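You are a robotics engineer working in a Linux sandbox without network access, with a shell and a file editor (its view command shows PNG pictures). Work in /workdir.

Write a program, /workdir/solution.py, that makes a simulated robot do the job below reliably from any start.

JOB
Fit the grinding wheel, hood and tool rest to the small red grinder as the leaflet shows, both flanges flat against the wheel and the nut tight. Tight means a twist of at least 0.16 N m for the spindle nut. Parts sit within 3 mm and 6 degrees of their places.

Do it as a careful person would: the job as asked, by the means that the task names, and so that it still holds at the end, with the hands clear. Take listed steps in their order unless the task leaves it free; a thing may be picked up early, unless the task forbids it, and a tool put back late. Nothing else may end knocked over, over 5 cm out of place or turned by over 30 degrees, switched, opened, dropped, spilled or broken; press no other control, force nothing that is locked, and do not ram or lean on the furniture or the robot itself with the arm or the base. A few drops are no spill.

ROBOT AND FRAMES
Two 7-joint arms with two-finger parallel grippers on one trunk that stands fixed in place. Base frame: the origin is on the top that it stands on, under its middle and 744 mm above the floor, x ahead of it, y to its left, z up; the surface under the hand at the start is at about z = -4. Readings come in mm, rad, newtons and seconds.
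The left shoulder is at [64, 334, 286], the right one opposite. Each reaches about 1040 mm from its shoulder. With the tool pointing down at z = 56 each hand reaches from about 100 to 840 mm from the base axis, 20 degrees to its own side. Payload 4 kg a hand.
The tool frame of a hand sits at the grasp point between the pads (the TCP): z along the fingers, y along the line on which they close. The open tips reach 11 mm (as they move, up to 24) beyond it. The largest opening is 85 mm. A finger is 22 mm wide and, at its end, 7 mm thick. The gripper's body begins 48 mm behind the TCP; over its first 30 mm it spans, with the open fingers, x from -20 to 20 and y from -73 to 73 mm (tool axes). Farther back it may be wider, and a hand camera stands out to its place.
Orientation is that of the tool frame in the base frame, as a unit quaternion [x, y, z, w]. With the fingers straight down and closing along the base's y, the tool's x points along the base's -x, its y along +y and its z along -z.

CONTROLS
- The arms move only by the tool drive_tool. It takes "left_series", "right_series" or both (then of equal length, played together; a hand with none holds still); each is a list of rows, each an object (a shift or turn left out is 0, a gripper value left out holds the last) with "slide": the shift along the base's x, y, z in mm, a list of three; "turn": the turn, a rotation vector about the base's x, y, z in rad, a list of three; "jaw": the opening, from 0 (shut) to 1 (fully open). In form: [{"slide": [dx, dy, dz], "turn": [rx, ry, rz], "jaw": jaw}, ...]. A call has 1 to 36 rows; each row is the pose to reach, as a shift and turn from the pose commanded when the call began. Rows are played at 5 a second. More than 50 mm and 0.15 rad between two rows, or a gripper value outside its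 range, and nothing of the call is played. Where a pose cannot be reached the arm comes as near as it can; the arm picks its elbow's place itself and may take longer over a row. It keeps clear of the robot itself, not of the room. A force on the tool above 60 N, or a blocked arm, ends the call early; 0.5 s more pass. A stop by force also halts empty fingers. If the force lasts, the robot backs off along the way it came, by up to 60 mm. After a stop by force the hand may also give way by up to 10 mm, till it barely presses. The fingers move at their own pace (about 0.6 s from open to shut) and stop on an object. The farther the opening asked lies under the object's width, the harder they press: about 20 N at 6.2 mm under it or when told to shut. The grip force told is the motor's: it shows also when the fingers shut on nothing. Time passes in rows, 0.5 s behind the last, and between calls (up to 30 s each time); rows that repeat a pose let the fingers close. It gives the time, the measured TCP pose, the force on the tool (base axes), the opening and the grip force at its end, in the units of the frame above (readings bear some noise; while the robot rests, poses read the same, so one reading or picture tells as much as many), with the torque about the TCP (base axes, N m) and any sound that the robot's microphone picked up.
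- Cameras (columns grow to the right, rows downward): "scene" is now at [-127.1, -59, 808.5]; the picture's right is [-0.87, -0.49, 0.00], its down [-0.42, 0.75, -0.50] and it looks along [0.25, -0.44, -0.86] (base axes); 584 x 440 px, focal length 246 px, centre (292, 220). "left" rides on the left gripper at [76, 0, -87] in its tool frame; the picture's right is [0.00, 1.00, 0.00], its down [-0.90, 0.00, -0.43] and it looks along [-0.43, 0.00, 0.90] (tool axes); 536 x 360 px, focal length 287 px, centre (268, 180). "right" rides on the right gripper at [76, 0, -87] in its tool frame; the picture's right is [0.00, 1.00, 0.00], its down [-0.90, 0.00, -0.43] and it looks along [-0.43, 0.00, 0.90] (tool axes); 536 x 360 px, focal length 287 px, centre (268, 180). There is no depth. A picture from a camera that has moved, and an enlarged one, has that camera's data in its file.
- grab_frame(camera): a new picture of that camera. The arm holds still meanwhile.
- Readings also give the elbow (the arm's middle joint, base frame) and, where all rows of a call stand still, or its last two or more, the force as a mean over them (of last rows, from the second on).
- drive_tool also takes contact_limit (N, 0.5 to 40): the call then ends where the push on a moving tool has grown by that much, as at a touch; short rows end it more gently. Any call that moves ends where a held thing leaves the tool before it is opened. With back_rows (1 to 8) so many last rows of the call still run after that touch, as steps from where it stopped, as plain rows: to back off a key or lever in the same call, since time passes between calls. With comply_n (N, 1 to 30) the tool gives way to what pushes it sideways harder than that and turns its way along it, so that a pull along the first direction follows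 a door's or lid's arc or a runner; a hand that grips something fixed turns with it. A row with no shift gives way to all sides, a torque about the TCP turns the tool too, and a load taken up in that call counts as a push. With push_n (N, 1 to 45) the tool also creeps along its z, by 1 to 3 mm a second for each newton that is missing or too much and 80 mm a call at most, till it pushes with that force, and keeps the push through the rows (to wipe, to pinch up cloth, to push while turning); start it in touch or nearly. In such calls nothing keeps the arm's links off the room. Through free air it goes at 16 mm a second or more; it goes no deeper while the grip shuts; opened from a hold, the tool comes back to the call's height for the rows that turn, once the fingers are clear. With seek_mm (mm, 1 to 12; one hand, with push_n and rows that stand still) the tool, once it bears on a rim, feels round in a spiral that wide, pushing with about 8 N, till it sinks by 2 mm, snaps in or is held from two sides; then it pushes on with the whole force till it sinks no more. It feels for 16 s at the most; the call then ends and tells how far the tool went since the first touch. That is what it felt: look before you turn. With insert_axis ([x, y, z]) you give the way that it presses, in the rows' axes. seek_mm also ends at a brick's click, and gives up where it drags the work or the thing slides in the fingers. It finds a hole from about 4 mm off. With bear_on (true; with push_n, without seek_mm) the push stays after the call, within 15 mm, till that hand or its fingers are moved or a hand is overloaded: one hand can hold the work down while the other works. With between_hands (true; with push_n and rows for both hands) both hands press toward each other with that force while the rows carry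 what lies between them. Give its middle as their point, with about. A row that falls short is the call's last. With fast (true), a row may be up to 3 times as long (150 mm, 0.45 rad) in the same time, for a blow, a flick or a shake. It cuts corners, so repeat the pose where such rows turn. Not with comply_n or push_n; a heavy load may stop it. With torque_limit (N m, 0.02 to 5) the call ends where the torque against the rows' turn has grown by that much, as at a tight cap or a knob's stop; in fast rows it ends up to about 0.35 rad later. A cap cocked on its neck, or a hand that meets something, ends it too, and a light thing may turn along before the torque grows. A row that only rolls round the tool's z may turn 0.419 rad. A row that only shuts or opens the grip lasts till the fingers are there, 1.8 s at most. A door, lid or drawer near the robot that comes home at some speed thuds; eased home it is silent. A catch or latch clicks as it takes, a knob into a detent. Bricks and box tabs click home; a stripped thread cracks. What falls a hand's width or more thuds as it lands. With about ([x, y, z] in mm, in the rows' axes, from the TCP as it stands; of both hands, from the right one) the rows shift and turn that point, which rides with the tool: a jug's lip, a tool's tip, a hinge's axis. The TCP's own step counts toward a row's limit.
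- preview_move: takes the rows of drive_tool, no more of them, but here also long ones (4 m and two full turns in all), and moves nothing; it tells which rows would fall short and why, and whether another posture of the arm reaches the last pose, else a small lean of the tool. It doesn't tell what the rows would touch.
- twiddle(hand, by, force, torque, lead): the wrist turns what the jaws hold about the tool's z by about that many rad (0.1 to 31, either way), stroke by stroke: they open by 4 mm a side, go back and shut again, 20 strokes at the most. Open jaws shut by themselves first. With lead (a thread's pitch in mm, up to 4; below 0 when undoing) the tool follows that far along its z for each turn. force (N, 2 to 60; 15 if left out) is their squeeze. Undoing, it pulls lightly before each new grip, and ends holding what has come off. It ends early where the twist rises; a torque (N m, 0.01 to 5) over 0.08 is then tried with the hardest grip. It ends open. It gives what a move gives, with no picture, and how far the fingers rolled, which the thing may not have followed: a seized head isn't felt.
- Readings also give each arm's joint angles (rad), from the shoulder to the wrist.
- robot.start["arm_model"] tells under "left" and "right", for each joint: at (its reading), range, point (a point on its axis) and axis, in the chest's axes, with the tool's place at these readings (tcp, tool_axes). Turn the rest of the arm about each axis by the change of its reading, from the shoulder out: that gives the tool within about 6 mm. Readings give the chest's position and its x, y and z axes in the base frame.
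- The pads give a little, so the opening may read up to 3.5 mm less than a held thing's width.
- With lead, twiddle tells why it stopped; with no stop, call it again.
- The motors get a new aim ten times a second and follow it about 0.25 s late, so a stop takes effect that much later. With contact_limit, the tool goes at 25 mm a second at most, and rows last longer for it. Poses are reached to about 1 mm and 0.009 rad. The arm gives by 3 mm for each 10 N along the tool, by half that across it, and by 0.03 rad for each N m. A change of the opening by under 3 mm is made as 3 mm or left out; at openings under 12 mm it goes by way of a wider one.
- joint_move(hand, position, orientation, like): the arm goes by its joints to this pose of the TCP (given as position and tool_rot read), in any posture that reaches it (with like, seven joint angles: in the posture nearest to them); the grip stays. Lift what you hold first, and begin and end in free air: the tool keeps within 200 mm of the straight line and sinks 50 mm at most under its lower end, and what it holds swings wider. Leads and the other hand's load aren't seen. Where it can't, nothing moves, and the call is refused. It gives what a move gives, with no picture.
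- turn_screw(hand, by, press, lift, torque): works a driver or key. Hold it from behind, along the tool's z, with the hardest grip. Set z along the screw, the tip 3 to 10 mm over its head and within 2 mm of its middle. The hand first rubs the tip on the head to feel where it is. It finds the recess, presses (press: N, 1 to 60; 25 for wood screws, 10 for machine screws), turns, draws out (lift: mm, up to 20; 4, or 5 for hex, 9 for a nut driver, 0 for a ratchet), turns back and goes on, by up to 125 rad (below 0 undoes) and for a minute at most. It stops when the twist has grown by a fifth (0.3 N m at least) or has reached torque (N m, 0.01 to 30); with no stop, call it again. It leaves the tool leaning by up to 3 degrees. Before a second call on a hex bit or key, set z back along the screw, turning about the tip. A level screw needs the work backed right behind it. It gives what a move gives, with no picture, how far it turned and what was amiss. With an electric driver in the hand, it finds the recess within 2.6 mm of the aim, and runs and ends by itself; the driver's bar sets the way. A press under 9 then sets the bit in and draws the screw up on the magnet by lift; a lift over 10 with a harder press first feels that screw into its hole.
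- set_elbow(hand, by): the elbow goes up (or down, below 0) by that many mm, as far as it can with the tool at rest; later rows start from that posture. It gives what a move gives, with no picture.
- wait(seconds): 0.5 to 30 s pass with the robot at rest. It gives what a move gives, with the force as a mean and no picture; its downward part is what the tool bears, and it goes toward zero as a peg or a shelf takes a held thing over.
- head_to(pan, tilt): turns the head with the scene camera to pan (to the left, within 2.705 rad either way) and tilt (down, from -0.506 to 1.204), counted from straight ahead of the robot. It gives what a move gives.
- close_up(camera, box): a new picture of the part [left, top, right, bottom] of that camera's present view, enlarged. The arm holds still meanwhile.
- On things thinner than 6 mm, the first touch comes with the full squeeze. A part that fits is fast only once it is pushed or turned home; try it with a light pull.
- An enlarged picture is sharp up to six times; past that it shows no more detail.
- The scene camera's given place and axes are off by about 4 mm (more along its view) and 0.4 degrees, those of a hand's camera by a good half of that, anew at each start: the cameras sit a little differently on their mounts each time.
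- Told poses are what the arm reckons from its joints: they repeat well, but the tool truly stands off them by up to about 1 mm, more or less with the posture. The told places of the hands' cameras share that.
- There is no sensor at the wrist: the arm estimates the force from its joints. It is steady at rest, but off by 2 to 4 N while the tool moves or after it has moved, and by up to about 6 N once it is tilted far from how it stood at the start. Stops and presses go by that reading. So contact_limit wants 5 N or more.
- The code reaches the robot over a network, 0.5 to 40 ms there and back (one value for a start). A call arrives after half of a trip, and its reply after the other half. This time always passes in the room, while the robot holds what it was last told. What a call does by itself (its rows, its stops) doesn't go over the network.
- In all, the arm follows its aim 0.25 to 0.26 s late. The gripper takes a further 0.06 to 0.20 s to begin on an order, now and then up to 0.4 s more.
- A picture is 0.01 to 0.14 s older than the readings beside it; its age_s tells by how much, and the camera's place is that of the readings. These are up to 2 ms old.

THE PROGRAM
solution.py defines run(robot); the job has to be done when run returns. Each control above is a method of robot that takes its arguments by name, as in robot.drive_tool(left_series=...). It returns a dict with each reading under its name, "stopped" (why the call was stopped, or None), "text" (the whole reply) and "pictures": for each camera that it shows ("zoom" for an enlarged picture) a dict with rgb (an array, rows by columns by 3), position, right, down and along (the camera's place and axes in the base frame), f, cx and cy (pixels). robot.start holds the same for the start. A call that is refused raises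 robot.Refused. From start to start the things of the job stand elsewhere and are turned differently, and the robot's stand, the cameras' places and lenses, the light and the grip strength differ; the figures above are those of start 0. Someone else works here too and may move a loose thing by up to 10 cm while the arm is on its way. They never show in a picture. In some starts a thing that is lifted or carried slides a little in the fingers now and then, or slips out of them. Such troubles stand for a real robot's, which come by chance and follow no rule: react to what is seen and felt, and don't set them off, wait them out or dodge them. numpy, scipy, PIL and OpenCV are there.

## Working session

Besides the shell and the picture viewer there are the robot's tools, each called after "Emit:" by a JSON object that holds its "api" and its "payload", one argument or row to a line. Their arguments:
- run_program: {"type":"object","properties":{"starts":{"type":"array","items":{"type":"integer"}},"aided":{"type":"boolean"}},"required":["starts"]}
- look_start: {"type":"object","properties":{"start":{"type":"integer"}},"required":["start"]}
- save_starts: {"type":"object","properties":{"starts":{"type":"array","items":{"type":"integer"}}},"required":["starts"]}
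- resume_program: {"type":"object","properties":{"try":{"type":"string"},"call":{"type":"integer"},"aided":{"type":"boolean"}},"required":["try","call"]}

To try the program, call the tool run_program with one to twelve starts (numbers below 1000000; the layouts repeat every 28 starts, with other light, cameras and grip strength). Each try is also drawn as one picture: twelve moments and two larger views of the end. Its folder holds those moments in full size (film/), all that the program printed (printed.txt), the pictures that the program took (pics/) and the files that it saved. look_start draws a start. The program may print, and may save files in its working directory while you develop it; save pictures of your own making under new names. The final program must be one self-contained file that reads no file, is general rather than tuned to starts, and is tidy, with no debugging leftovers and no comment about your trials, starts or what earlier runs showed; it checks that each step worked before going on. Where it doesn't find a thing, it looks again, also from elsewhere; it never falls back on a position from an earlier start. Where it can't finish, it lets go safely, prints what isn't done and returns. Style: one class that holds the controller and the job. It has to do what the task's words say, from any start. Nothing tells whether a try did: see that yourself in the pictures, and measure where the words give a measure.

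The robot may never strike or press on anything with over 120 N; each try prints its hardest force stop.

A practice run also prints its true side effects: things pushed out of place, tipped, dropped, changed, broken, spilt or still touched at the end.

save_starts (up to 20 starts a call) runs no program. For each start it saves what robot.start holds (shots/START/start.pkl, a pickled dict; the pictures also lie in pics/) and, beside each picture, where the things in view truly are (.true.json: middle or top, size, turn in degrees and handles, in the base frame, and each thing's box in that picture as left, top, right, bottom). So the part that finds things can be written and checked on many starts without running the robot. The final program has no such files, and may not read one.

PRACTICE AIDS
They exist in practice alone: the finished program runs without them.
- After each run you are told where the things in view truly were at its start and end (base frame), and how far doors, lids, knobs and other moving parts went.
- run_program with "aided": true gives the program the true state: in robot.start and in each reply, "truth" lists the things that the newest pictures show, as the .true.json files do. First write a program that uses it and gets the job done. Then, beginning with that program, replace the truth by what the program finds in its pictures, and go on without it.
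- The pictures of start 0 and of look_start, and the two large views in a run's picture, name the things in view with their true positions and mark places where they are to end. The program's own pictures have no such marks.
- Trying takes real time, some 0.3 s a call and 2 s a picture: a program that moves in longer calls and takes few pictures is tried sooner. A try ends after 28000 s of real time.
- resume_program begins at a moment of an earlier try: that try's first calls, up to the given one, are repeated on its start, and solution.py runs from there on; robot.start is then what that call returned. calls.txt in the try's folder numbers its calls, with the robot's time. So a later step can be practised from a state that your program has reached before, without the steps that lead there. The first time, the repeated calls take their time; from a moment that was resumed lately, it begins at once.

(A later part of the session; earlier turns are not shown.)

```bash
cd /workdir && sed -n 1,520p solution.py
```

```text
"""Fits the grinding wheel, the hood and the tool rest to the small grinder.

Things are found by laying edge models of them over the hand cameras' pictures.
Lengths are in mm and angles in rad. A pose is a 4 x 4 matrix; that of a part of
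the kit also carries the kit's size, which is measured on the grinder.
"""
import collections
import contextlib
import functools
import itertools

import cv2
import numpy as np
from scipy.spatial.transform import Rotation

X, Y, Z = np.eye(3)
COMPASS = np.array([(np.cos(angle), np.sin(angle), 0) for angle in np.arange(16) * np.pi / 8])
HANDS = ("right", "left")


# ---------------------------------------------------------------- poses

def unit(v):
    return v / np.maximum(np.linalg.norm(v, axis=-1, keepdims=True), 1e-12)


def wrap(angle):
    return (angle + np.pi) % (2 * np.pi) - np.pi


def circle(middle, radius):
    return middle + radius * COMPASS


def pose_of(place=(0, 0, 0), axes=np.eye(3)):
    pose = np.eye(4)
    pose[:3, :3], pose[:3, 3] = axes, place
    return pose


def shift(x=0.0, y=0.0, z=0.0):
    return pose_of((x, y, z))


def turn(vector):
    return pose_of(axes=cv2.Rodrigues(np.array(vector, float))[0])


def turn_about(point, vector):
    return shift(*point) @ turn(vector) @ shift(*-point)


def sized(size):
    return pose_of(axes=size * np.eye(3))


def size_of(pose):
    return np.linalg.norm(pose[:3, 0])


def rigid(pose):
    """The pose without its size."""
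    return pose_of(pose[:3, 3], unit(pose[:3, :3].T).T)


def carry(pose, points):
    return np.asarray(points, float) @ pose[:3, :3].T + pose[:3, 3]


def inverse(pose):
    return np.linalg.inv(pose)


def heading(pose):
    return np.arctan2(pose[1, 0], pose[0, 0])


def upright(pose):
    return rigid(pose)[2, 2] > 0.98


def difference(start, goal):
    """The shift and the rotation vector, in base axes, that lead from one pose to another."""
    spin = rigid(goal)[:3, :3] @ rigid(start)[:3, :3].T
    return goal[:3, 3] - start[:3, 3], Rotation.from_matrix(spin).as_rotvec()


def nudged(pose, slide, spin=(0, 0, 0)):
    """The pose shifted, and turned about its own origin, in base axes."""
    return pose_of(pose[:3, 3] + slide, turn(spin)[:3, :3] @ pose[:3, :3])


ALONE, DOWN, ABOUT_FACE = np.eye(4), turn(np.pi * X), turn(np.pi * Z)


# ---------------------------------------------------------------- edge models
# A model is made of pieces: "edge" rows are points with their tangents, "flank" rows lie on
# a surface round the x axis, "paint" rows are points whose colour differs from the bench's by
# one of the tints, a "solid" is a convex body that hides things and stands in the way, and
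# "corner" rows bound the solids.

TINTS = {"red": (3.3, -3.3, 0), "green": (-3.3, 3.3, 0), "grey": (-4, 0, 4), "yellow": (0, 4, -4),
         "pale": (0.8, 0.8, 0.8)}
HUES = {"red": (0.65, 0.06), "green": (-0.1, 0.8), "grey": (0.03, 0), "yellow": (0.55, 0.28), "pale": (0.05, 0)}
COATS = [*TINTS, "printed"]


def line(start, end, step):
    start, end = np.array(start, float), np.array(end, float)
    count = max(1, int(np.linalg.norm(end - start) / step + 0.43))
    points = start + np.outer((np.arange(count) + 0.5) / count, end - start)
    return [("edge", np.hstack([points, np.tile(unit(end - start), (count, 1))]))]


def loop(corners, step):
    return [piece for a, b in zip(corners, corners[1:] + corners[:1]) for piece in line(a, b, step)]


def oblong(x, y, z, half_x, half_y, step):
    return loop([(x + i * half_x, y + j * half_y, z) for i, j in ((1, 1), (-1, 1), (-1, -1), (1, -1))], step)


def paint(coat, *coordinates):
    return [("paint", np.array(list(itertools.product(*coordinates, [COATS.index(coat)])), float))]


def ring(x, radius, step, span=(0, 2 * np.pi)):
    count = max(8, int(radius * (span[1] - span[0]) / step))
    angle = span[0] + (np.arange(count) + 0.5) / count * (span[1] - span[0])
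    cos, sin, zero = np.cos(angle), np.sin(angle), np.zeros(count)
    return [("edge", np.stack([zero + x, radius * cos, radius * sin, zero, -sin, cos], 1))]


def block(low, high):
    planes = np.column_stack([np.vstack([-np.eye(3), np.eye(3)]), np.r_[np.negative(low), high]])
    return [("solid", planes), ("corner", np.array([low, high]))]


def box(low, high, step):
    pieces = block(low, high)
    for corner in itertools.product((0, 1), repeat=3):
        for axis in np.flatnonzero(np.array(corner) == 0):
            start = np.where(corner, high, low).astype(float)
            pieces += line(start, start + np.eye(3)[axis] * (high[axis] - low[axis]), step)
    return pieces


def drum(x0, r0, x1, r1):
    angle = np.arange(24) * np.pi / 12
    slope, radius = (r1 - r0) / (x1 - x0), max(r0, r1)
    sides = np.stack([np.full(24, -slope), np.cos(angle), np.sin(angle),
                      np.full(24, r0 - slope * x0 - 0.009 * radius)], 1) / np.hypot(1, slope)
    return [("solid", np.vstack([sides, [-1, 0, 0, -x0], [1, 0, 0, x1]])),
            ("corner", np.array([(x0, -radius, -radius), (x1, radius, radius)]))]


def cone(x0, r0, x1, r1, step):
    count = max(1, int(np.hypot(x1 - x0, r1 - r0) / step + 0.43))
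    rows = [(x0 + t * (x1 - x0), r0 + t * (r1 - r0), (r1 - r0) / (x1 - x0), side)
            for t in (np.arange(count) + 0.5) / count for side in (-1, 1)]
    return [("flank", np.array(rows))] + drum(x0, r0, x1, r1)


def disc(x0, x1, radius, step):
    return cone(x0, radius, x1, radius, step) + ring(x0, radius, step) + ring(x1, radius, step)


def model_of(pieces):
    def rows(kind, width):
        return np.vstack([np.zeros((0, width))] + [data for name, data in pieces if name == kind])
    corners = np.vstack([rows("corner", 3), rows("edge", 6)[:, :3]])
    return {"edge": rows("edge", 6), "flank": rows("flank", 4), "paint": rows("paint", 4),
            "solid": [data for name, data in pieces if name == "solid"],
            "middle": (corners.min(0) + corners.max(0)) / 2, "half": np.ptp(corners, axis=0) / 2}


def gaps(model, pose, points, enough=np.inf):
    """How far points in the base frame are, at least, from the model's solids; roughly where it is enough."""
    local, size = carry(inverse(pose), points), size_of(pose)
    apart = functools.reduce(np.maximum, np.moveaxis(np.abs(local - model["middle"]) - model["half"], -1, 0))
    near = apart * size < enough
    local = local[near].T
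    apart[near] = np.maximum(apart[near], np.min([(planes[:, :3] @ local - planes[:, 3:]).max(0)
                                                  for planes in model["solid"]], 0))
    return apart * size


def hidden(model, points, eye):
    """Which points the model's solids hide from the eye, all in the model's frame."""
    covered = np.zeros(len(points), bool)
    for planes in model["solid"]:
        out = points @ planes[:, :3].T - planes[:, 3] + 0.05
        rate = (eye - points) @ planes[:, :3].T
        cross = -out / np.where(np.abs(rate) < 1e-9, 1e-9, rate)
        enter = np.where(rate <= -1e-9, cross, 0).max(1).clip(0)
        covered |= enter < np.where(rate > -1e-9, cross, 1).min(1).clip(None, 1)
    return covered


def outline(model, eye):
    """Points and tangents of the edges that the eye sees, in the model's frame."""
    x, radius, slope, side = model["flank"].T
    cos = (radius + slope * (eye[0] - x)) / max(np.hypot(eye[1], eye[2]), 1e-6)
    angle = np.arctan2(eye[2], eye[1]) + side * np.arccos(cos.clip(-1, 1))
    flank = np.stack([x, radius * np.cos(angle), radius * np.sin(angle),
                      np.ones_like(x), slope * np.cos(angle), slope * np.sin(angle)], 1)
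    rows = np.vstack([model["edge"], flank[np.abs(cos) < 0.98]])
    rows = rows[~hidden(model, rows[:, :3], eye)]
    return rows[:, :3], rows[:, 3:]


# ---------------------------------------------------------------- the kit, at its nominal size
# The grinder's frame has its origin in the spindle's shoulder, x out along the spindle and z up.
# Every part's frame lies parallel to it once the part is fitted.

SPINDLE_HEIGHT, SPINDLE_RADIUS, THREAD_START, SPINDLE_END = 100.0, 6.35, 64.5, 67.3
SOCKET_X, SOCKET_Y, SOCKET_TOP, PEG_DEPTH, PLATE_TOP, BOARD = 32.0, 82.5, -31.5, 23.0, -93.0, 9.0
WORKPLACE = [(SOCKET_X, -SOCKET_Y, -30), (SOCKET_X, SOCKET_Y, -30), (40, 0, 7)]


def grinder_model():
    pieces = cone(0, SPINDLE_RADIUS, 48, SPINDLE_RADIUS, 2) + ring(48, SPINDLE_RADIUS, 1.5)
    pieces += drum(48, SPINDLE_RADIUS, THREAD_START, SPINDLE_RADIUS)
    pieces += cone(THREAD_START, 5, SPINDLE_END, 5, 1) + ring(SPINDLE_END, 5, 1) + disc(-12, 0, 9.5, 2)
    pieces += cone(-26, 22.1, -12, 19.05, 2) + ring(-12, 19.05, 3) + ring(-26, 22.1, 3)
    pieces += cone(-39.5, 46, -26, 22.1, 5) + drum(-48, 50.2, -39.5, 46)
    pieces += cone(-190, 50.2, -48, 50.2, 6) + drum(-208, 45, -190, 50.2)
    pieces += block((-170, -39, PLATE_TOP), (-60, 39, -30)) + block((-28, -8, 22), (-12, 8, 40))
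    for y in (-SOCKET_Y, SOCKET_Y):
        pieces += box((SOCKET_X - 11, y - 11, PLATE_TOP), (SOCKET_X + 11, y + 11, SOCKET_TOP), 3)
        pieces += oblong(SOCKET_X, y, SOCKET_TOP, 7.7, 7.7, 2)
    pieces += oblong(-75.75, 0, PLATE_TOP, 135.25, 94.8, 6)
    pieces += block((-211, -94.8, -SPINDLE_HEIGHT), (59.5, 94.8, PLATE_TOP))
    pieces += paint("red", (-180, -140, -100, -55), (-30, 30), [0]) + paint("red", [-20], [0], [0])
    return model_of(pieces + paint("grey", (10, 50), (-55, 0, 55), [PLATE_TOP]))


def bored(pieces, faces, bore):
    return model_of(pieces + ring(faces[0], bore, 1.2) + ring(faces[1], bore, 1.2))


def flange_model(hub_side):
    pieces = disc(-2.5, 2.5, 24, 2) + disc(*sorted((2.5 * hub_side, 7.5 * hub_side)), 12.1, 1.5)
    return bored(pieces + paint("yellow", [0], (-12, 12), (-12, 12)), (-2.5 * hub_side, 7.5 * hub_side), 7.3)


def hood_model():
    span = (0.012, 2.176)
    pieces = ring(-16, 74, 3, span) + ring(16, 74, 3, span) + ring(-16, 56.8, 3, span)
    for angle in span:
        out = np.array([0, np.cos(angle), np.sin(angle)])
        pieces += line(74 * out - 16 * X, 74 * out + 16 * X, 2) + line(74 * out - 16 * X, 57 * out - 16 * X, 3)
    cuts = np.linspace(*span, 17)
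    for start, end in zip(cuts, cuts[1:]):
        out = np.array([0, np.cos((start + end) / 2), np.sin((start + end) / 2)])
        pieces += paint("red", [0], [73 * out[1]], [73 * out[2]])
        for inner, x in ((71, 16), (57.1, -14)):
            pieces.append(("solid", np.array([
                [*out, 73.75], [*-out, -inner], [-1, 0, 0, 16], [1, 0, 0, x],
                [0, np.sin(start), -np.cos(start), 0.04], [0, -np.sin(end), np.cos(end), 0.04]])))
    return model_of(pieces + box((-6, SOCKET_Y - 6, -54.5), (6, SOCKET_Y + 6, 13), 3))


def rest_model():
    profile = [(-16, -10), (16, -10), (16, 0), (-13.2, 0), (-13.2, 4.8), (-16, 4.8)]
    pieces = block((-24, -16, -10), (24, 16, 0)) + block((-24, -16, 0), (24, -13.2, 4.8))
    for x in (-24, 24):
        pieces += loop([(x, *corner) for corner in profile], 2)
    for corner in profile:
        pieces += line((-24, *corner), (24, *corner), 2)
    return model_of(pieces + box((-6, -5.5, -53), (6, 6.5, -9), 2) + paint("grey", (-17, 0, 17), (-9, 9), [-5]))


def leaflet_model():
    def face(x, rise):
        return x, 147 * rise - 96, 263 * rise + 2

    pieces = loop([face(-210, 0), face(210, 0), face(210, 1), face(-210, 1)], 10)
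    for rise in (0.31, 0.605, 0.895):
        pieces += line(face(-200, rise), face(200, rise), 20)
    for x, rise in ((-100, 0.025), (0, 0.31), (100, 0.31)):
        pieces += line(face(x, rise), face(x, 0.895), 20)
    for _, y, z in (face(0, rise) for rise in np.linspace(0.1, 0.8, 5)):
        pieces += paint("printed", np.linspace(-170, 170, 5), [y], [z]) + paint("pale", (-203, 203), [y], [z])
    (_, planes), corners = block((-210, -96, 0), (210, 96, 265))
    return model_of(pieces + [("solid", np.vstack([planes, [0, -0.873, 0.488, 84.7]])), corners])


GRINDER = grinder_model()
COLLAR = bored(disc(-6.75, 6.75, 11.5, 1.2) + paint("grey", [0], (-6, 6), (-6, 6)), (-6.75, 6.75), 7.3)
BUSH = bored(disc(-7, 7, 9.8, 1.2) + ring(-7.8, 9, 1.2) + ring(7.8, 9, 1.2) + drum(-7.8, 9, 7.8, 9)
             + paint("green", [0], (-5, 5), (-5, 5)), (-7.8, 7.8), 7.3)
NUT = bored(cone(-5.5, 16.8, 5.5, 16.8, 1.5) + ring(-5.5, 16.7, 4) + ring(5.5, 16.7, 4)
            + drum(-6.5, 15.8, 6.5, 15.8) + ring(-6.5, 15.8, 1.5) + ring(6.5, 15.8, 1.5)
            + paint("grey", [0], (-8, 8), (-8, 8)), (-6.5, 6.5), 6.25)
WHEEL = bored(cone(-8, 62.3, 8, 62.3, 1.2) + ring(-8, 62.3, 4) + ring(8, 62.3, 4)
              + paint("pale", [0], (-37, 37), (-37, 37)), (-8, 8), 10.5)
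HOLDER = model_of(box((-75, -40, 0), (75, 40, BOARD), 4) + box((-61, -11, BOARD), (-39, 11, 34), 3)
                  + box((39, -11, BOARD), (61, 11, 34), 3))
LEAFLET = leaflet_model()

# A part: its model, where it sits on the grinder, how wide it is between the fingers, and for those
# that go on the spindle their radius, their faces and their pocket (middle, half length, half width, top).
Part = collections.namedtuple("Part", "model seat width radius faces pocket", defaults=[None] * 3)
PARTS = {
    "collar": Part(COLLAR, (6.75, 0, 0), 23, 11.5, (-6.75, 6.75), (-124.3, 11.3, 14, 13.8)),
    "inner flange": Part(flange_model(-1), (21, 0, 0), 48, 24, (-7.5, 2.5), (-79.9, 7, 24, 19)),
    "bush": Part(BUSH, (31.3, 0, 0), 19.6, 9.8, (-7.8, 7.8), (-35, 12.1, 12.6, 13.1)),
    "wheel": Part(WHEEL, (31.5, 0, 0), 16, 62.5, (-8, 8), (115.5, 12.5, 53, 32)),
    "outer flange": Part(flange_model(1), (42.5, 0, 0), 48, 24, (-2.5, 7.5), (15.2, 7, 24, 19)),
    "nut": Part(NUT, (57, 0, 0), 34, 17, (-6.5, 6.5), (60.5, 11.1, 18.1, 15.7)),
    "hood": Part(hood_model(), (SOCKET_X, 0, 0), 32),
    "tool rest": Part(rest_model(), (SOCKET_X, -SOCKET_Y - 0.5, -1.5), 48),
}
STACK = [name for name, part in PARTS.items() if part.pocket]


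def rack_model():
    pieces = box((-150, -55, 0), (150, 55, BOARD), 8)
    pieces += paint("yellow", np.linspace(-135, 135, 6), (-42, 42), [BOARD])
    for x, half_x, half_y, top in (PARTS[name].pocket for name in STACK):
        pieces += oblong(x, 0, top, half_x, half_y, 6) + block((x - half_x, -half_y, 0), (x + half_x, half_y, top))
    return model_of(pieces)


def in_rack(name):
    return shift(PARTS[name].pocket[0], 0, BOARD + PARTS[name].radius)


RACK = rack_model()


# ---------------------------------------------------------------- pictures

def view_of(picture, mount=np.eye(4), screens=()):
    """A picture with its camera's pose. Screens are (model, pose) pairs that hide things in it."""
    axes = np.column_stack([picture["right"], picture["down"], picture["along"]])
    camera = pose_of(picture["position"], Rotation.from_matrix(axes).as_matrix())
    rgb = np.asarray(picture["rgb"], np.float32)
    return {"camera": camera @ mount, "f": picture["f"], "centre": np.array([picture["cx"], picture["cy"]]),
            "rgb": rgb, "tone": np.log(cv2.GaussianBlur(rgb, (0, 0), 0.6) + 0.5 * rgb.mean() + 1),
            "screens": list(screens)}


def to_pixels(view, local):
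    return view["centre"] + view["f"] * local[..., :2] / np.maximum(local[..., 2:], 1.0)


def project(view, points):
    return to_pixels(view, carry(inverse(view["camera"]), points))


def on_level(view, pixels, z):
    """Where the rays through pixels meet the level plane at z."""
    flat = (np.asarray(pixels, float) - view["centre"]) / view["f"]
    rays = np.concatenate([flat, np.ones_like(flat[..., :1])], -1) @ view["camera"][:3, :3].T
    eye = view["camera"][:3, 3]
    return eye + rays * (z - eye[2]) / np.minimum(rays[..., 2:], -1e-3)


def in_sight(view, points, skip=None):
    pixels = project(view, points)
    seen = ((pixels > 2) & (pixels < np.array(view["rgb"].shape[1::-1]) - 2)).all(-1)
    for model, pose in view["screens"]:
        if model is not skip:
            back = inverse(pose)
            seen[seen] = ~hidden(model, carry(back, points[seen]), carry(back, view["camera"][:3, 3]))
    return seen


def seen_edges(view, model, pose):
    points, tangents = outline(model, carry(inverse(pose), view["camera"][:3, 3]))
    seen = in_sight(view, carry(pose, points), skip=model)
    return points[seen], tangents[seen]


def sample(image, pixels):
    """Bilinear samples at a two-dimensional array of pixel places."""
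    grid = np.asarray(pixels, np.float32) - 0.5
    return cv2.remap(image, grid[..., 0], grid[..., 1], cv2.INTER_LINEAR, borderMode=cv2.BORDER_REPLICATE)


def probe(view, model, pose, reach):
    """The picture's edges that lie within reach of each seen edge point, across it."""
    points, tangents = seen_edges(view, model, pose)
    if len(points) < 3:
        return None
    local = inverse(view["camera"]) @ pose
    pixels = to_pixels(view, carry(local, points))
    along = unit(to_pixels(view, carry(local, points + 0.1 * tangents)) - pixels)
    normals = np.stack([-along[:, 1], along[:, 0]], 1)
    zoom = view["f"] / np.median(carry(local, points)[:, 2])
    half = int(np.clip(reach * zoom, 2, 60)) + 3
    steps = np.arange(-half, half + 1.0)
    across = pixels[:, None] + steps[:, None] * normals[:, None]
    strips = [np.mean([sample(view["tone"], across + (k + j) * along[:, None]) for j in (-0.5, 0.5)], 0)
              for k in (-2, 0, 2)]
    slopes = np.array([strip[:, 2:] - strip[:, :-2] for strip in strips])
    mean = slopes.mean(0)
    strength = np.sqrt(np.maximum((mean ** 2).sum(-1) - 1.5 * slopes.var(0).sum(-1), 0))
    before, middle, after = strength[:, :-2], strength[:, 1:-1], strength[:, 2:]
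    peak = (middle > before) & (middle >= after)
    offsets = steps[2:-2] + peak * 0.5 * (before - after) / np.minimum(before - 2 * middle + after, -1e-9)
    halo = cv2.dilate(middle.astype(np.float32), np.ones((1, 7), np.uint8))
    weights = peak * middle ** 2 / (middle ** 2 + 0.07 ** 2) * (middle > 0.3 * halo)
    return {"points": points, "pixels": pixels, "normals": normals,
            "offsets": offsets, "weights": weights, "zoom": zoom}


def fit(scene, spread, blurs):
    """Adjusts parameters till the edges of scene(parameters), a list of (view, model, pose), lie on
    the pictures' edges. The parameters start at 0 and are expected within about their spread; blurs
    are the distances over which edges attract, stage by stage. Returns the parameters and, for each
    entry of the scene, the numbers of edge points that are confirmed and that are in sight."""
    spread = np.asarray(spread, float)
    values = np.zeros(len(spread))

    def misses(trial):
        return [((project(view, carry(pose, found["points"])) - found["pixels"]) * found["normals"]).sum(1)
                for (view, _, pose), found in zip(scene(trial), probes) if found]

    for blur in blurs:
        probes = [probe(view, model, pose, 3 * blur) for view, model, pose in scene(values)]
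        live = [found for found in probes if found]
        if not live:
            break
        rates = [np.stack(columns, 1) / 1e-3
                 for columns in zip(*(misses(values + 1e-3 * step) for step in np.diag(spread)))]
        change = np.zeros(len(spread))
        for _ in range(8):
            matrix, pull = np.eye(len(spread)), -values / spread
            for found, rate in zip(live, rates):
                sigma = max(0.7, blur * found["zoom"])
                odds = found["weights"] * np.exp(-0.5 * ((found["offsets"] - (rate @ change)[:, None]) / sigma) ** 2)
                total = odds.sum(1) + 1e-9
                weight = total / (total + 0.15) / sigma ** 2
                matrix += rate.T @ (rate * weight[:, None])
                pull += rate.T @ (weight * (odds * found["offsets"]).sum(1) / total)
            change = np.linalg.solve(matrix, pull)
        values = values + change * spread
    return values, np.array([support(*entry) for entry in scene(values)])


def support(view, model, pose):
    """The numbers of edge points that the picture confirms, and that are in sight."""
    found = probe(view, model, pose, 0.5)
    if not found:
        return 0.0, 0
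    near = np.abs(found["offsets"]) < max(1.0, 0.25 * found["zoom"])
    return (found["weights"] * near).max(1).sum(), len(near)


def share(counts):
    confirmed, in_view = np.reshape(counts, (-1, 2)).sum(0)
    return confirmed / (in_view + 5)


def evidence(counts):
    """How much speaks for a pose: the more edges are in sight and confirmed, the more."""
    return np.sum(np.dot(counts, (1, -0.4)))


def resemblance(view, model, pose):
    """How well, from 0 to 1, a picture shows a part's contour all round, with its colour inside."""
    found = probe(view, model, pose, 1.5)
    if not found:
        return 0
    camera = inverse(pose) @ view["camera"]
    eye, aside = camera[:3, 3], found["normals"] @ camera[:3, :2].T
    inward = sum(side * hidden(model, 2 * (found["points"] + 0.8 * side * aside) - eye, eye) for side in (-1, 1))
    tones = sample(view["tone"], project(view, carry(pose, [found["points"] + 1.5 * inward[:, None] * aside])))[0]
    hues, own = tones @ [(1, -1), (0, 2), (-1, -1)], np.array(HUES[COATS[int(model["paint"][0, 3])]])
    expected = np.outer((hues @ own / (own @ own)).clip(1, 2.2), own)
    discolour = np.linalg.norm(hues - expected, axis=1) / (0.5 + 0.3 * np.linalg.norm(own))
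    edged = (found["weights"] * (np.abs(found["offsets"]) < max(1.5, 0.8 * found["zoom"]))).max(1) > 0.3
    shown = (edged * np.exp(-discolour ** 4))[inward != 0]
    spots = np.linalg.svd(found["pixels"] - found["pixels"].mean(0), full_matrices=False)[0]
    sectors = np.floor(np.arctan2(*((spots - spots.min(0)) / np.ptp(spots, axis=0) - 0.5)[inward != 0].T) * 8 / np.pi)
    return sum(shown[sectors == sector].mean() for sector in set(sectors)) / max(len(set(sectors)), 13)


def ranked(results):
    """Results that begin with their score, the best first."""
    return sorted(results, key=lambda result: -result[0])


def best_of(results):
    return ranked(results)[0]


def distinct(results, keep, apart=np.inf, unlike=0.6):
    """The best of some (score, pose) pairs, without those that lie near a better one and are turned like it."""
    best = []
    for score, pose in ranked(results):
        if len(best) < keep and all(np.linalg.norm(pose[:3, 3] - other[:3, 3]) > apart
                                    or np.linalg.norm(pose[:3, :3] - other[:3, :3]) > unlike for _, other in best):
            best.append((score, pose))
    return best


def refine(views, members, pose, spread, blurs, axes=np.eye(3)):
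    """Fits the pose of a thing whose members are (model, pose) pairs. The spread is that of its shift and
    its turn along the axes, and of its size. Returns the share of its edges that is confirmed, and the pose."""
    def placed(values):
        return nudged(pose, axes @ values[:3], axes @ values[3:6]) @ sized(1 + values[6])

    values, counts = fit(lambda trial: [(view, model, placed(trial) @ local)
                                        for view in views for model, local in members],
                         np.maximum(spread, 1e-7), blurs)
    return share(counts), placed(values)


def triangulate(views, model, pose, lean=0.1):
    """Fits a pose in two views whose rays may miss each other a little.
    Returns a score for it, the lesser resemblance, and the pose."""
    skew = unit(np.cross(*(pose[:3, 3] - view["camera"][:3, 3] for view in views)))

    def scene(trial):
        return [(view, model, nudged(pose, trial[:3] + miss * trial[6] * skew, trial[3:6]))
                for view, miss in zip(views, (1, 0))]
```

Emit:
{"api": "run_program", "payload": {
  "starts": [273,275,277,278,279,280,281,282,283,285,286,300]
}}

```text
start 273: the program ran to its end; ended at 761 s after 525 calls; force stops 0; side effects: none; picture: runs/082_start273/film.png
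truly, at the start (base frame, mm): spacer collar middle [125.0, 1.0, 12.0], turned 27.0 degrees; wheel flange middle [144.0, -36.0, 24.0], turned -153.0 degrees; reducing bush middle [165.0, -77.0, 10.0], turned 27.0 degrees; grinding wheel middle [231.0, -207.0, 61.0], turned 27.0 degrees; wheel flange middle [188.0, -123.0, 24.0], turned 27.0 degrees; tool rest middle [368.0, 430.0, 20.0], turned -74.0 degrees; spindle nut middle [207.0, -160.0, 17.0], turned 27.0 degrees; leaflet middle [604.0, 111.0, 130.0], turned -96.0 degrees; wheel rack middle [180.0, -108.0, 7.0], turned -63.0 degrees; peg holder middle [234.0, 501.0, 8.0], turned -71.0 degrees; burnt clutch shoe middle [425.0, 660.0, 1.0], turned 95.0 degrees; relined clutch shoe middle [281.0, 668.0, 1.0], turned -96.0 degrees
truly, at the end (base frame, mm): spacer collar middle [299.0, 154.0, 88.0], turned -3.0 degrees; grinding wheel middle [298.0, 129.0, 88.0], turned -3.0 degrees; wheel flange middle [297.0, 116.0, 88.0], turned -2.0 degrees; tool rest middle [219.0, 132.0, 64.0], turned -92.0 degrees; wheel hood middle [318.0, 129.0, 95.0], turned -92.0 degrees; spindle nut middle [297.0, 105.0, 89.0], turned 178.0 degrees; wheel rack middle [180.0, -108.0, 7.0], turned -63.0 degrees; leaflet middle [604.0, 111.0, 130.0], turned -96.0 degrees

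start 275: the program ran to its end; ended at 848 s after 569 calls; force stops 0; side effects: none; picture: runs/082_start275/film.png
truly, at the start (base frame, mm): spacer collar middle [268.0, -480.0, 14.0], turned 0.0 degrees; wheel flange middle [268.0, -520.0, 26.0], turned 180.0 degrees; reducing bush middle [268.0, -565.0, 13.0], turned 0.0 degrees; grinding wheel middle [267.0, -708.0, 63.0], turned 0.0 degrees; wheel flange middle [268.0, -615.0, 26.0], turned 0.0 degrees; tool rest middle [218.0, -100.0, 32.0], turned 49.0 degrees; wheel hood middle [145.0, -42.0, 62.0], turned -86.0 degrees; spindle nut middle [268.0, -655.0, 20.0], turned 0.0 degrees; burnt clutch shoe middle [420.0, 104.0, 5.0], turned -89.0 degrees; leaflet middle [528.0, -344.0, 130.0], turned -85.0 degrees; burnt clutch shoe middle [428.0, 179.0, 5.0], turned -96.0 degrees; wheel rack middle [268.0, -599.0, 10.0], turned -90.0 degrees; relined clutch shoe middle [276.0, 118.0, 4.0], turned -100.0 degrees; relined clutch shoe middle [436.0, 252.0, 4.0], turned -109.0 degrees
truly, at the end (base frame, mm): spacer collar middle [264.0, -395.0, 89.0], turned -6.0 degrees; wheel flange middle [263.0, -406.0, 89.0], turned 173.0 degrees; reducing bush middle [262.0, -418.0, 89.0], turned -6.0 degrees; grinding wheel middle [262.0, -418.0, 88.0], turned -7.0 degrees; wheel flange middle [261.0, -431.0, 89.0], turned -7.0 degrees; tool rest middle [185.0, -410.0, 65.0], turned -96.0 degrees; wheel hood middle [281.0, -420.0, 96.0], turned -96.0 degrees; spindle nut middle [259.0, -442.0, 89.0], turned 174.0 degrees; leaflet middle [528.0, -344.0, 130.0], turned -85.0 degrees; wheel rack middle [268.0, -598.0, 10.0], turned -90.0 degrees; peg holder middle [206.0, -90.0, 10.0],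 turned -86.0 degrees

start 277: the program ran to its end; ended at 753 s after 535 calls; force stops 0; side effects: none; picture: runs/082_start277/film.png
truly, at the start (base frame, mm): spacer collar middle [435.0, -714.0, 12.0], turned -18.0 degrees; wheel flange middle [422.0, -754.0, 24.0], turned 162.0 degrees; reducing bush middle [408.0, -800.0, 10.0], turned -18.0 degrees; grinding wheel middle [363.0, -942.0, 63.0], turned -18.0 degrees; wheel flange middle [392.0, -849.0, 24.0], turned -18.0 degrees; tool rest middle [359.0, -262.0, 20.0], turned -61.0 degrees; wheel hood middle [399.0, -150.0, 62.0], turned -93.0 degrees; spindle nut middle [380.0, -890.0, 17.0], turned -18.0 degrees; burnt clutch shoe middle [379.0, -33.0, 1.0], turned -77.0 degrees; peg holder middle [457.0, -208.0, 8.0], turned -93.0 degrees; burnt clutch shoe middle [371.0, 42.0, 1.0], turned -84.0 degrees; relined clutch shoe middle [364.0, 115.0, 1.0], turned -97.0 degrees; relined clutch shoe middle [235.0, -50.0, 1.0], turned -88.0 degrees; relined clutch shoe middle [227.0, 25.0, 1.0], turned -79.0 degrees; knurled nut middle [366.0, 188.0, -3.0], turned -84.0 degrees; leaflet middle [544.0, 297.0, 133.0], turned -84.0 degrees
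truly, at the end (base frame, mm): spacer collar middle [330.0, -557.0, 90.0], turned 6.0 degrees; wheel flange middle [331.0, -569.0, 90.0], turned -174.0 degrees; grinding wheel middle [332.0, -582.0, 89.0], turned 6.0 degrees; tool rest middle [252.0, -590.0, 65.0], turned -84.0 degrees; wheel hood middle [352.0, -580.0, 101.0], turned -84.0 degrees; spindle nut middle [335.0, -606.0, 90.0], turned 6.0 degrees; leaflet middle [610.0, -553.0, 133.0], turned -83.0 degrees; wheel rack middle [398.0, -833.0, 7.0], turned -108.0 degrees

start 278: the program ran to its end; ended at 854 s after 597 calls; force stops 0; side effects: none; picture: runs/082_start278/film.png
truly, at the start (base frame, mm): spacer collar middle [235.0, 8.0, 18.0], turned -5.0 degrees; wheel flange middle [231.0, -32.0, 30.0], turned 175.0 degrees; grinding wheel middle [214.0, -219.0, 67.0], turned -5.0 degrees; wheel flange middle [223.0, -126.0, 30.0], turned -5.0 degrees; tool rest middle [261.0, 415.0, 26.0], turned 12.0 degrees; spindle nut middle [219.0, -167.0, 23.0], turned -5.0 degrees; leaflet middle [526.0, 50.0, 122.0], turned -87.0 degrees; burnt clutch shoe middle [362.0, 670.0, 8.0], turned -86.0 degrees; peg holder middle [249.0, 536.0, 14.0], turned -60.0 degrees; burnt clutch shoe middle [367.0, 745.0, 8.0], turned -93.0 degrees
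truly, at the end (base frame, mm): spacer collar middle [230.0, 164.0, 93.0], turned -3.0 degrees; grinding wheel middle [229.0, 140.0, 92.0], turned -3.0 degrees; wheel flange middle [228.0, 128.0, 93.0], turned -3.0 degrees; tool rest middle [152.0, 145.0, 69.0], turned -93.0 degrees; wheel hood middle [249.0, 139.0, 100.0], turned -93.0 degrees; spindle nut middle [228.0, 117.0, 93.0], turned 177.0 degrees; leaflet middle [526.0, 50.0, 122.0], turned -87.0 degrees; wheel rack middle [224.0, -110.0, 13.0], turned -95.0 degrees
the outer flange has slipped

start 279: the program ran to its end; ended at 776 s after 522 calls; force stops 0; side effects: none; picture: runs/082_start279/film.png
truly, at the start (base frame, mm): spacer collar middle [247.0, -565.0, 15.0], turned -22.0 degrees; wheel flange middle [231.0, -602.0, 27.0], turned 158.0 degrees; reducing bush middle [214.0, -644.0, 13.0], turned -22.0 degrees; grinding wheel middle [160.0, -776.0, 63.0], turned -22.0 degrees; wheel flange middle [195.0, -690.0, 27.0], turned -22.0 degrees; tool rest middle [214.0, -108.0, 10.0], turned 44.0 degrees; wheel hood middle [196.0, -41.0, 63.0], turned -70.0 degrees; spindle nut middle [180.0, -727.0, 20.0], turned -22.0 degrees; burnt clutch shoe middle [365.0, 122.0, 4.0], turned -79.0 degrees; peg holder middle [269.0, -70.0, 11.0], turned -70.0 degrees; burnt clutch shoe middle [360.0, 197.0, 4.0], turned -86.0 degrees; wheel rack middle [202.0, -675.0, 10.0], turned -112.0 degrees; leaflet middle [541.0, -456.0, 121.0], turned -75.0 degrees
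truly, at the end (base frame, mm): spacer collar middle [297.0, -397.0, 89.0], turned 4.0 degrees; wheel flange middle [298.0, -408.0, 89.0], turned 4.0 degrees; grinding wheel middle [299.0, -421.0, 89.0], turned -176.0 degrees; tool rest middle [222.0, -426.0, 65.0], turned -86.0 degrees; wheel hood middle [319.0, -419.0, 96.0], turned -86.0 degrees; spindle nut middle [301.0, -444.0, 90.0], turned 4.0 degrees; leaflet middle [541.0, -456.0, 121.0], turned -75.0 degrees; wheel rack middle [202.0, -674.0, 10.0], turned -112.0 degrees

start 280: the program ran to its end; ended at 900 s after 551 calls; force stops 0; side effects: wf nut on the floor; picture: runs/082_start280/film.png
truly, at the start (base frame, mm): wheel flange middle [112.0, -633.0, 28.0], turned 147.0 degrees; grinding wheel middle [9.0, -794.0, 66.0], turned -33.0 degrees; wheel flange middle [60.0, -714.0, 28.0], turned -33.0 degrees; tool rest middle [340.0, -304.0, 24.0], turned 15.0 degrees; wheel hood middle [125.0, -164.0, 65.0], turned -79.0 degrees; spindle nut middle [38.0, -749.0, 21.0], turned -33.0 degrees; leaflet middle [504.0, -497.0, 126.0], turned -100.0 degrees; burnt clutch shoe middle [369.0, 4.0, 6.0], turned -88.0 degrees; burnt clutch shoe middle [375.0, 79.0, 6.0], turned -95.0 degrees; relined clutch shoe middle [382.0, 152.0, 5.0], turned -108.0 degrees; leaflet middle [593.0, 297.0, 126.0], turned -95.0 degrees
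truly, at the end (base frame, mm): wheel flange middle [221.0, -511.0, 92.0], turned 175.0 degrees; grinding wheel middle [219.0, -524.0, 91.0], turned -5.0 degrees; wheel flange middle [218.0, -537.0, 92.0], turned -5.0 degrees; tool rest middle [340.0, -304.0, 24.0], turned 15.0 degrees; wheel hood middle [125.0, -164.0, 65.0], turned -79.0 degrees; wheel rack middle [69.0, -700.0, 11.0], turned -123.0 degrees; leaflet middle [504.0, -497.0, 126.0], turned -100.0 degrees; peg holder middle [194.0, -205.0, 12.0], turned -79.0 degrees
the collar has slipped
the nut has slipped
the nut is not to be found; not fitted: nut, hood, tool rest

start 281: the program ran to its end; ended at 817 s after 545 calls; force stops 0; side effects: none; picture: runs/082_start281/film.png
truly, at the start (base frame, mm): spacer collar middle [314.0, -565.0, 18.0], turned 21.0 degrees; wheel flange middle [328.0, -602.0, 30.0], turned -159.0 degrees; reducing bush middle [344.0, -644.0, 16.0], turned 21.0 degrees; grinding wheel middle [395.0, -776.0, 66.0], turned 21.0 degrees; wheel flange middle [362.0, -690.0, 30.0], turned 21.0 degrees; tool rest middle [365.0, -175.0, 26.0], turned 89.0 degrees; wheel hood middle [181.0, -70.0, 66.0], turned -107.0 degrees; spindle nut middle [376.0, -728.0, 23.0], turned 21.0 degrees; burnt clutch shoe middle [359.0, 77.0, 9.0], turned -76.0 degrees; leaflet middle [603.0, -391.0, 138.0], turned -92.0 degrees; peg holder middle [221.0, -137.0, 14.0], turned -107.0 degrees; burnt clutch shoe middle [351.0, 152.0, 9.0], turned -83.0 degrees; wheel rack middle [356.0, -675.0, 13.0], turned -69.0 degrees; relined clutch shoe middle [215.0, 58.0, 7.0], turned -87.0 degrees
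truly, at the end (base frame, mm): spacer collar middle [316.0, -444.0, 92.0], turned 7.0 degrees; wheel flange middle [318.0, -455.0, 92.0], turned -173.0 degrees; grinding wheel middle [319.0, -467.0, 91.0], turned 7.0 degrees; tool rest middle [243.0, -476.0, 68.0], turned -83.0 degrees; wheel hood middle [339.0, -465.0, 99.0], turned -83.0 degrees; spindle nut middle [322.0, -490.0, 92.0], turned 7.0 degrees; leaflet middle [603.0, -391.0, 138.0], turned -92.0 degrees; wheel rack middle [356.0, -675.0, 13.0], turned -69.0 degrees; peg holder middle [221.0, -137.0, 14.0], turned -107.0 degrees
the tool rest has slipped
the tool rest has slipped

start 282: the program ran to its end; ended at 809 s after 585 calls; force stops 0; side effects: none; picture: runs/082_start282/film.png
truly, at the start (base frame, mm): spacer collar middle [265.0, -326.0, 18.0], turned 51.0 degrees; wheel flange middle [298.0, -352.0, 31.0], turned -129.0 degrees; reducing bush middle [334.0, -381.0, 17.0], turned 51.0 degrees; grinding wheel middle [449.0, -472.0, 68.0], turned 51.0 degrees; wheel flange middle [374.0, -413.0, 31.0], turned 51.0 degrees; tool rest middle [255.0, 76.0, 27.0], turned 19.0 degrees; wheel hood middle [8.0, 138.0, 68.0], turned -46.0 degrees; spindle nut middle [407.0, -439.0, 24.0], turned 51.0 degrees; leaflet middle [512.0, -132.0, 126.0], turned -55.0 degrees; wheel rack middle [361.0, -402.0, 13.0], turned -39.0 degrees
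truly, at the end (base frame, mm): spacer collar middle [245.0, -189.0, 95.0], turned 45.0 degrees; wheel flange middle [253.0, -197.0, 95.0], turned -135.0 degrees; grinding wheel middle [262.0, -206.0, 94.0], turned 45.0 degrees; tool rest middle [206.0, -263.0, 71.0], turned -45.0 degrees; wheel hood middle [276.0, -192.0, 102.0], turned -45.0 degrees; spindle nut middle [279.0, -224.0, 96.0], turned -135.0 degrees; leaflet middle [512.0, -132.0, 126.0], turned -55.0 degrees; wheel rack middle [361.0, -402.0, 13.0], turned -39.0 degrees

start 283: the program ran to its end; ended at 842 s after 589 calls; force stops 0; side effects: none; picture: runs/082_start283/film.png
truly, at the start (base frame, mm): spacer collar middle [90.0, -660.0, 16.0], turned 6.0 degrees; wheel flange middle [95.0, -701.0, 28.0], turned -174.0 degrees; grinding wheel middle [116.0, -892.0, 66.0], turned 6.0 degrees; wheel flange middle [105.0, -797.0, 28.0], turned 6.0 degrees; tool rest middle [308.0, -410.0, 32.0], turned -10.0 degrees; wheel hood middle [263.0, -185.0, 65.0], turned -124.0 degrees; spindle nut middle [110.0, -839.0, 21.0], turned 6.0 degrees; leaflet middle [567.0, 207.0, 135.0], turned -91.0 degrees; leaflet middle [491.0, -712.0, 135.0], turned -76.0 degrees; burnt clutch shoe middle [362.0, -24.0, 6.0], turned -91.0 degrees; relined clutch shoe middle [365.0, 50.0, 5.0], turned -104.0 degrees; burnt clutch shoe middle [360.0, -99.0, 6.0], turned -84.0 degrees; knurled nut middle [376.0, 121.0, 2.0], turned -91.0 degrees; peg holder middle [283.0, -262.0, 12.0], turned -124.0 degrees
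truly, at the end (base frame, mm): spacer collar middle [242.0, -610.0, 93.0], turned -1.0 degrees; wheel flange middle [242.0, -622.0, 92.0], turned 179.0 degrees; grinding wheel middle [242.0, -634.0, 92.0], turned -1.0 degrees; tool rest middle [162.0, -633.0, 68.0], turned -91.0 degrees; wheel hood middle [262.0, -635.0, 100.0], turned -91.0 degrees; spindle nut middle [241.0, -659.0, 93.0], turned 178.0 degrees; wheel rack middle [103.0, -780.0, 11.0], turned -84.0 degrees; leaflet middle [491.0, -712.0, 135.0], turned -76.0 degrees

start 285: the program ran to its end; ended at 886 s after 620 calls; force stops 0; side effects: none; picture: runs/082_start285/film.png
truly, at the start (base frame, mm): spacer collar middle [112.0, -740.0, 17.0], turned 13.0 degrees; wheel flange middle [121.0, -780.0, 29.0], turned -167.0 degrees; grinding wheel middle [165.0, -966.0, 66.0], turned 13.0 degrees; wheel flange middle [143.0, -874.0, 29.0], turned 13.0 degrees; tool rest middle [227.0, -299.0, 25.0], turned -89.0 degrees; wheel hood middle [358.0, -194.0, 66.0], turned -81.0 degrees; spindle nut middle [153.0, -914.0, 22.0], turned 13.0 degrees; leaflet middle [498.0, -657.0, 122.0], turned -108.0 degrees; burnt clutch shoe middle [371.0, 6.0, 6.0], turned -87.0 degrees; burnt clutch shoe middle [375.0, -69.0, 6.0], turned -80.0 degrees; relined clutch shoe middle [368.0, 79.0, 6.0], turned -100.0 degrees; peg holder middle [425.0, -238.0, 13.0], turned -81.0 degrees; leaflet middle [557.0, 252.0, 122.0], turned -87.0 degrees; knurled nut middle [373.0, 152.0, 3.0], turned -87.0 degrees
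truly, at the end (base frame, mm): spacer collar middle [299.0, -588.0, 93.0], turned 3.0 degrees; wheel flange middle [299.0, -600.0, 93.0], turned -177.0 degrees; grinding wheel middle [300.0, -612.0, 92.0], turned 3.0 degrees; tool rest middle [221.0, -617.0, 69.0], turned -87.0 degrees; wheel hood middle [320.0, -611.0, 100.0], turned -87.0 degrees; spindle nut middle [301.0, -636.0, 93.0], turned -177.0 degrees; leaflet middle [498.0, -657.0, 122.0], turned -108.0 degrees; wheel rack middle [139.0, -858.0, 12.0], turned -77.0 degrees
the collar has slipped
the collar has slipped
the collar is not where it should be
the tool rest has slipped
the tool rest has slipped

start 286: the program ran to its end; ended at 809 s after 574 calls; force stops 0; side effects: none; picture: runs/082_start286/film.png
truly, at the start (base frame, mm): spacer collar middle [83.0, -710.0, 11.0], turned 19.0 degrees; wheel flange middle [96.0, -747.0, 23.0], turned -161.0 degrees; grinding wheel middle [156.0, -920.0, 58.0], turned 19.0 degrees; wheel flange middle [126.0, -835.0, 23.0], turned 19.0 degrees; tool rest middle [334.0, -313.0, 19.0], turned -164.0 degrees; wheel hood middle [182.0, -250.0, 58.0], turned -73.0 degrees; spindle nut middle [139.0, -872.0, 16.0], turned 19.0 degrees; burnt clutch shoe middle [362.0, -2.0, 1.0], turned -88.0 degrees; burnt clutch shoe middle [365.0, -79.0, 1.0], turned 99.0 degrees; relined clutch shoe middle [360.0, 72.0, 1.0], turned -101.0 degrees; leaflet middle [551.0, 242.0, 122.0], turned -88.0 degrees; knurled nut middle [366.0, 144.0, -2.0], turned -88.0 degrees; leaflet middle [510.0, -690.0, 122.0], turned -85.0 degrees; relined clutch shoe middle [217.0, -9.0, 1.0], turned -83.0 degrees; relined clutch shoe middle [220.0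, -84.0, 1.0], turned -92.0 degrees
truly, at the end (base frame, mm): spacer collar middle [281.0, -591.0, 84.0], turned 2.0 degrees; grinding wheel middle [282.0, -614.0, 83.0], turned 2.0 degrees; tool rest middle [207.0, -617.0, 60.0], turned -88.0 degrees; wheel hood middle [301.0, -612.0, 90.0], turned -88.0 degrees; spindle nut middle [283.0, -637.0, 84.0], turned -178.0 degrees; leaflet middle [510.0, -690.0, 122.0], turned -85.0 degrees; wheel rack middle [121.0, -819.0, 6.0], turned -71.0 degrees; peg holder middle [251.0, -282.0, 7.0], turned -73.0 degrees

start 300: the program ran to its end; ended at 1070 s after 719 calls; force stops 0; side effects: none; picture: runs/082_start300/film.png
truly, at the start (base frame, mm): spacer collar middle [555.0, -459.0, 14.0], turned 46.0 degrees; wheel flange middle [584.0, -488.0, 26.0], turned -134.0 degrees; reducing bush middle [616.0, -519.0, 12.0], turned 46.0 degrees; grinding wheel middle [719.0, -619.0, 62.0], turned 46.0 degrees; wheel flange middle [652.0, -554.0, 26.0], turned 46.0 degrees; tool rest middle [369.0, -161.0, 22.0], turned -83.0 degrees; wheel hood middle [129.0, -163.0, 62.0], turned -35.0 degrees; spindle nut middle [681.0, -583.0, 19.0], turned 46.0 degrees; burnt clutch shoe middle [252.0, 70.0, 3.0], turned -45.0 degrees; wheel rack middle [640.0, -543.0, 9.0], turned -44.0 degrees
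truly, at the end (base frame, mm): spacer collar middle [488.0, -397.0, 89.0], turned 38.0 degrees; wheel flange middle [495.0, -406.0, 89.0], turned -141.0 degrees; grinding wheel middle [503.0, -416.0, 88.0], turned 38.0 degrees; tool rest middle [442.0, -464.0, 65.0], turned -52.0 degrees; wheel hood middle [519.0, -404.0, 95.0], turned -52.0 degrees; spindle nut middle [518.0, -435.0, 89.0], turned -142.0 degrees; leaflet middle [771.0, -284.0, 118.0], turned -39.0 degrees; wheel rack middle [641.0, -542.0, 9.0], turned -44.0 degrees
the wheel is not where it should be
the wheel has slipped
the tool rest is not where it should be
the tool rest is the wrong way round in the fingers
```

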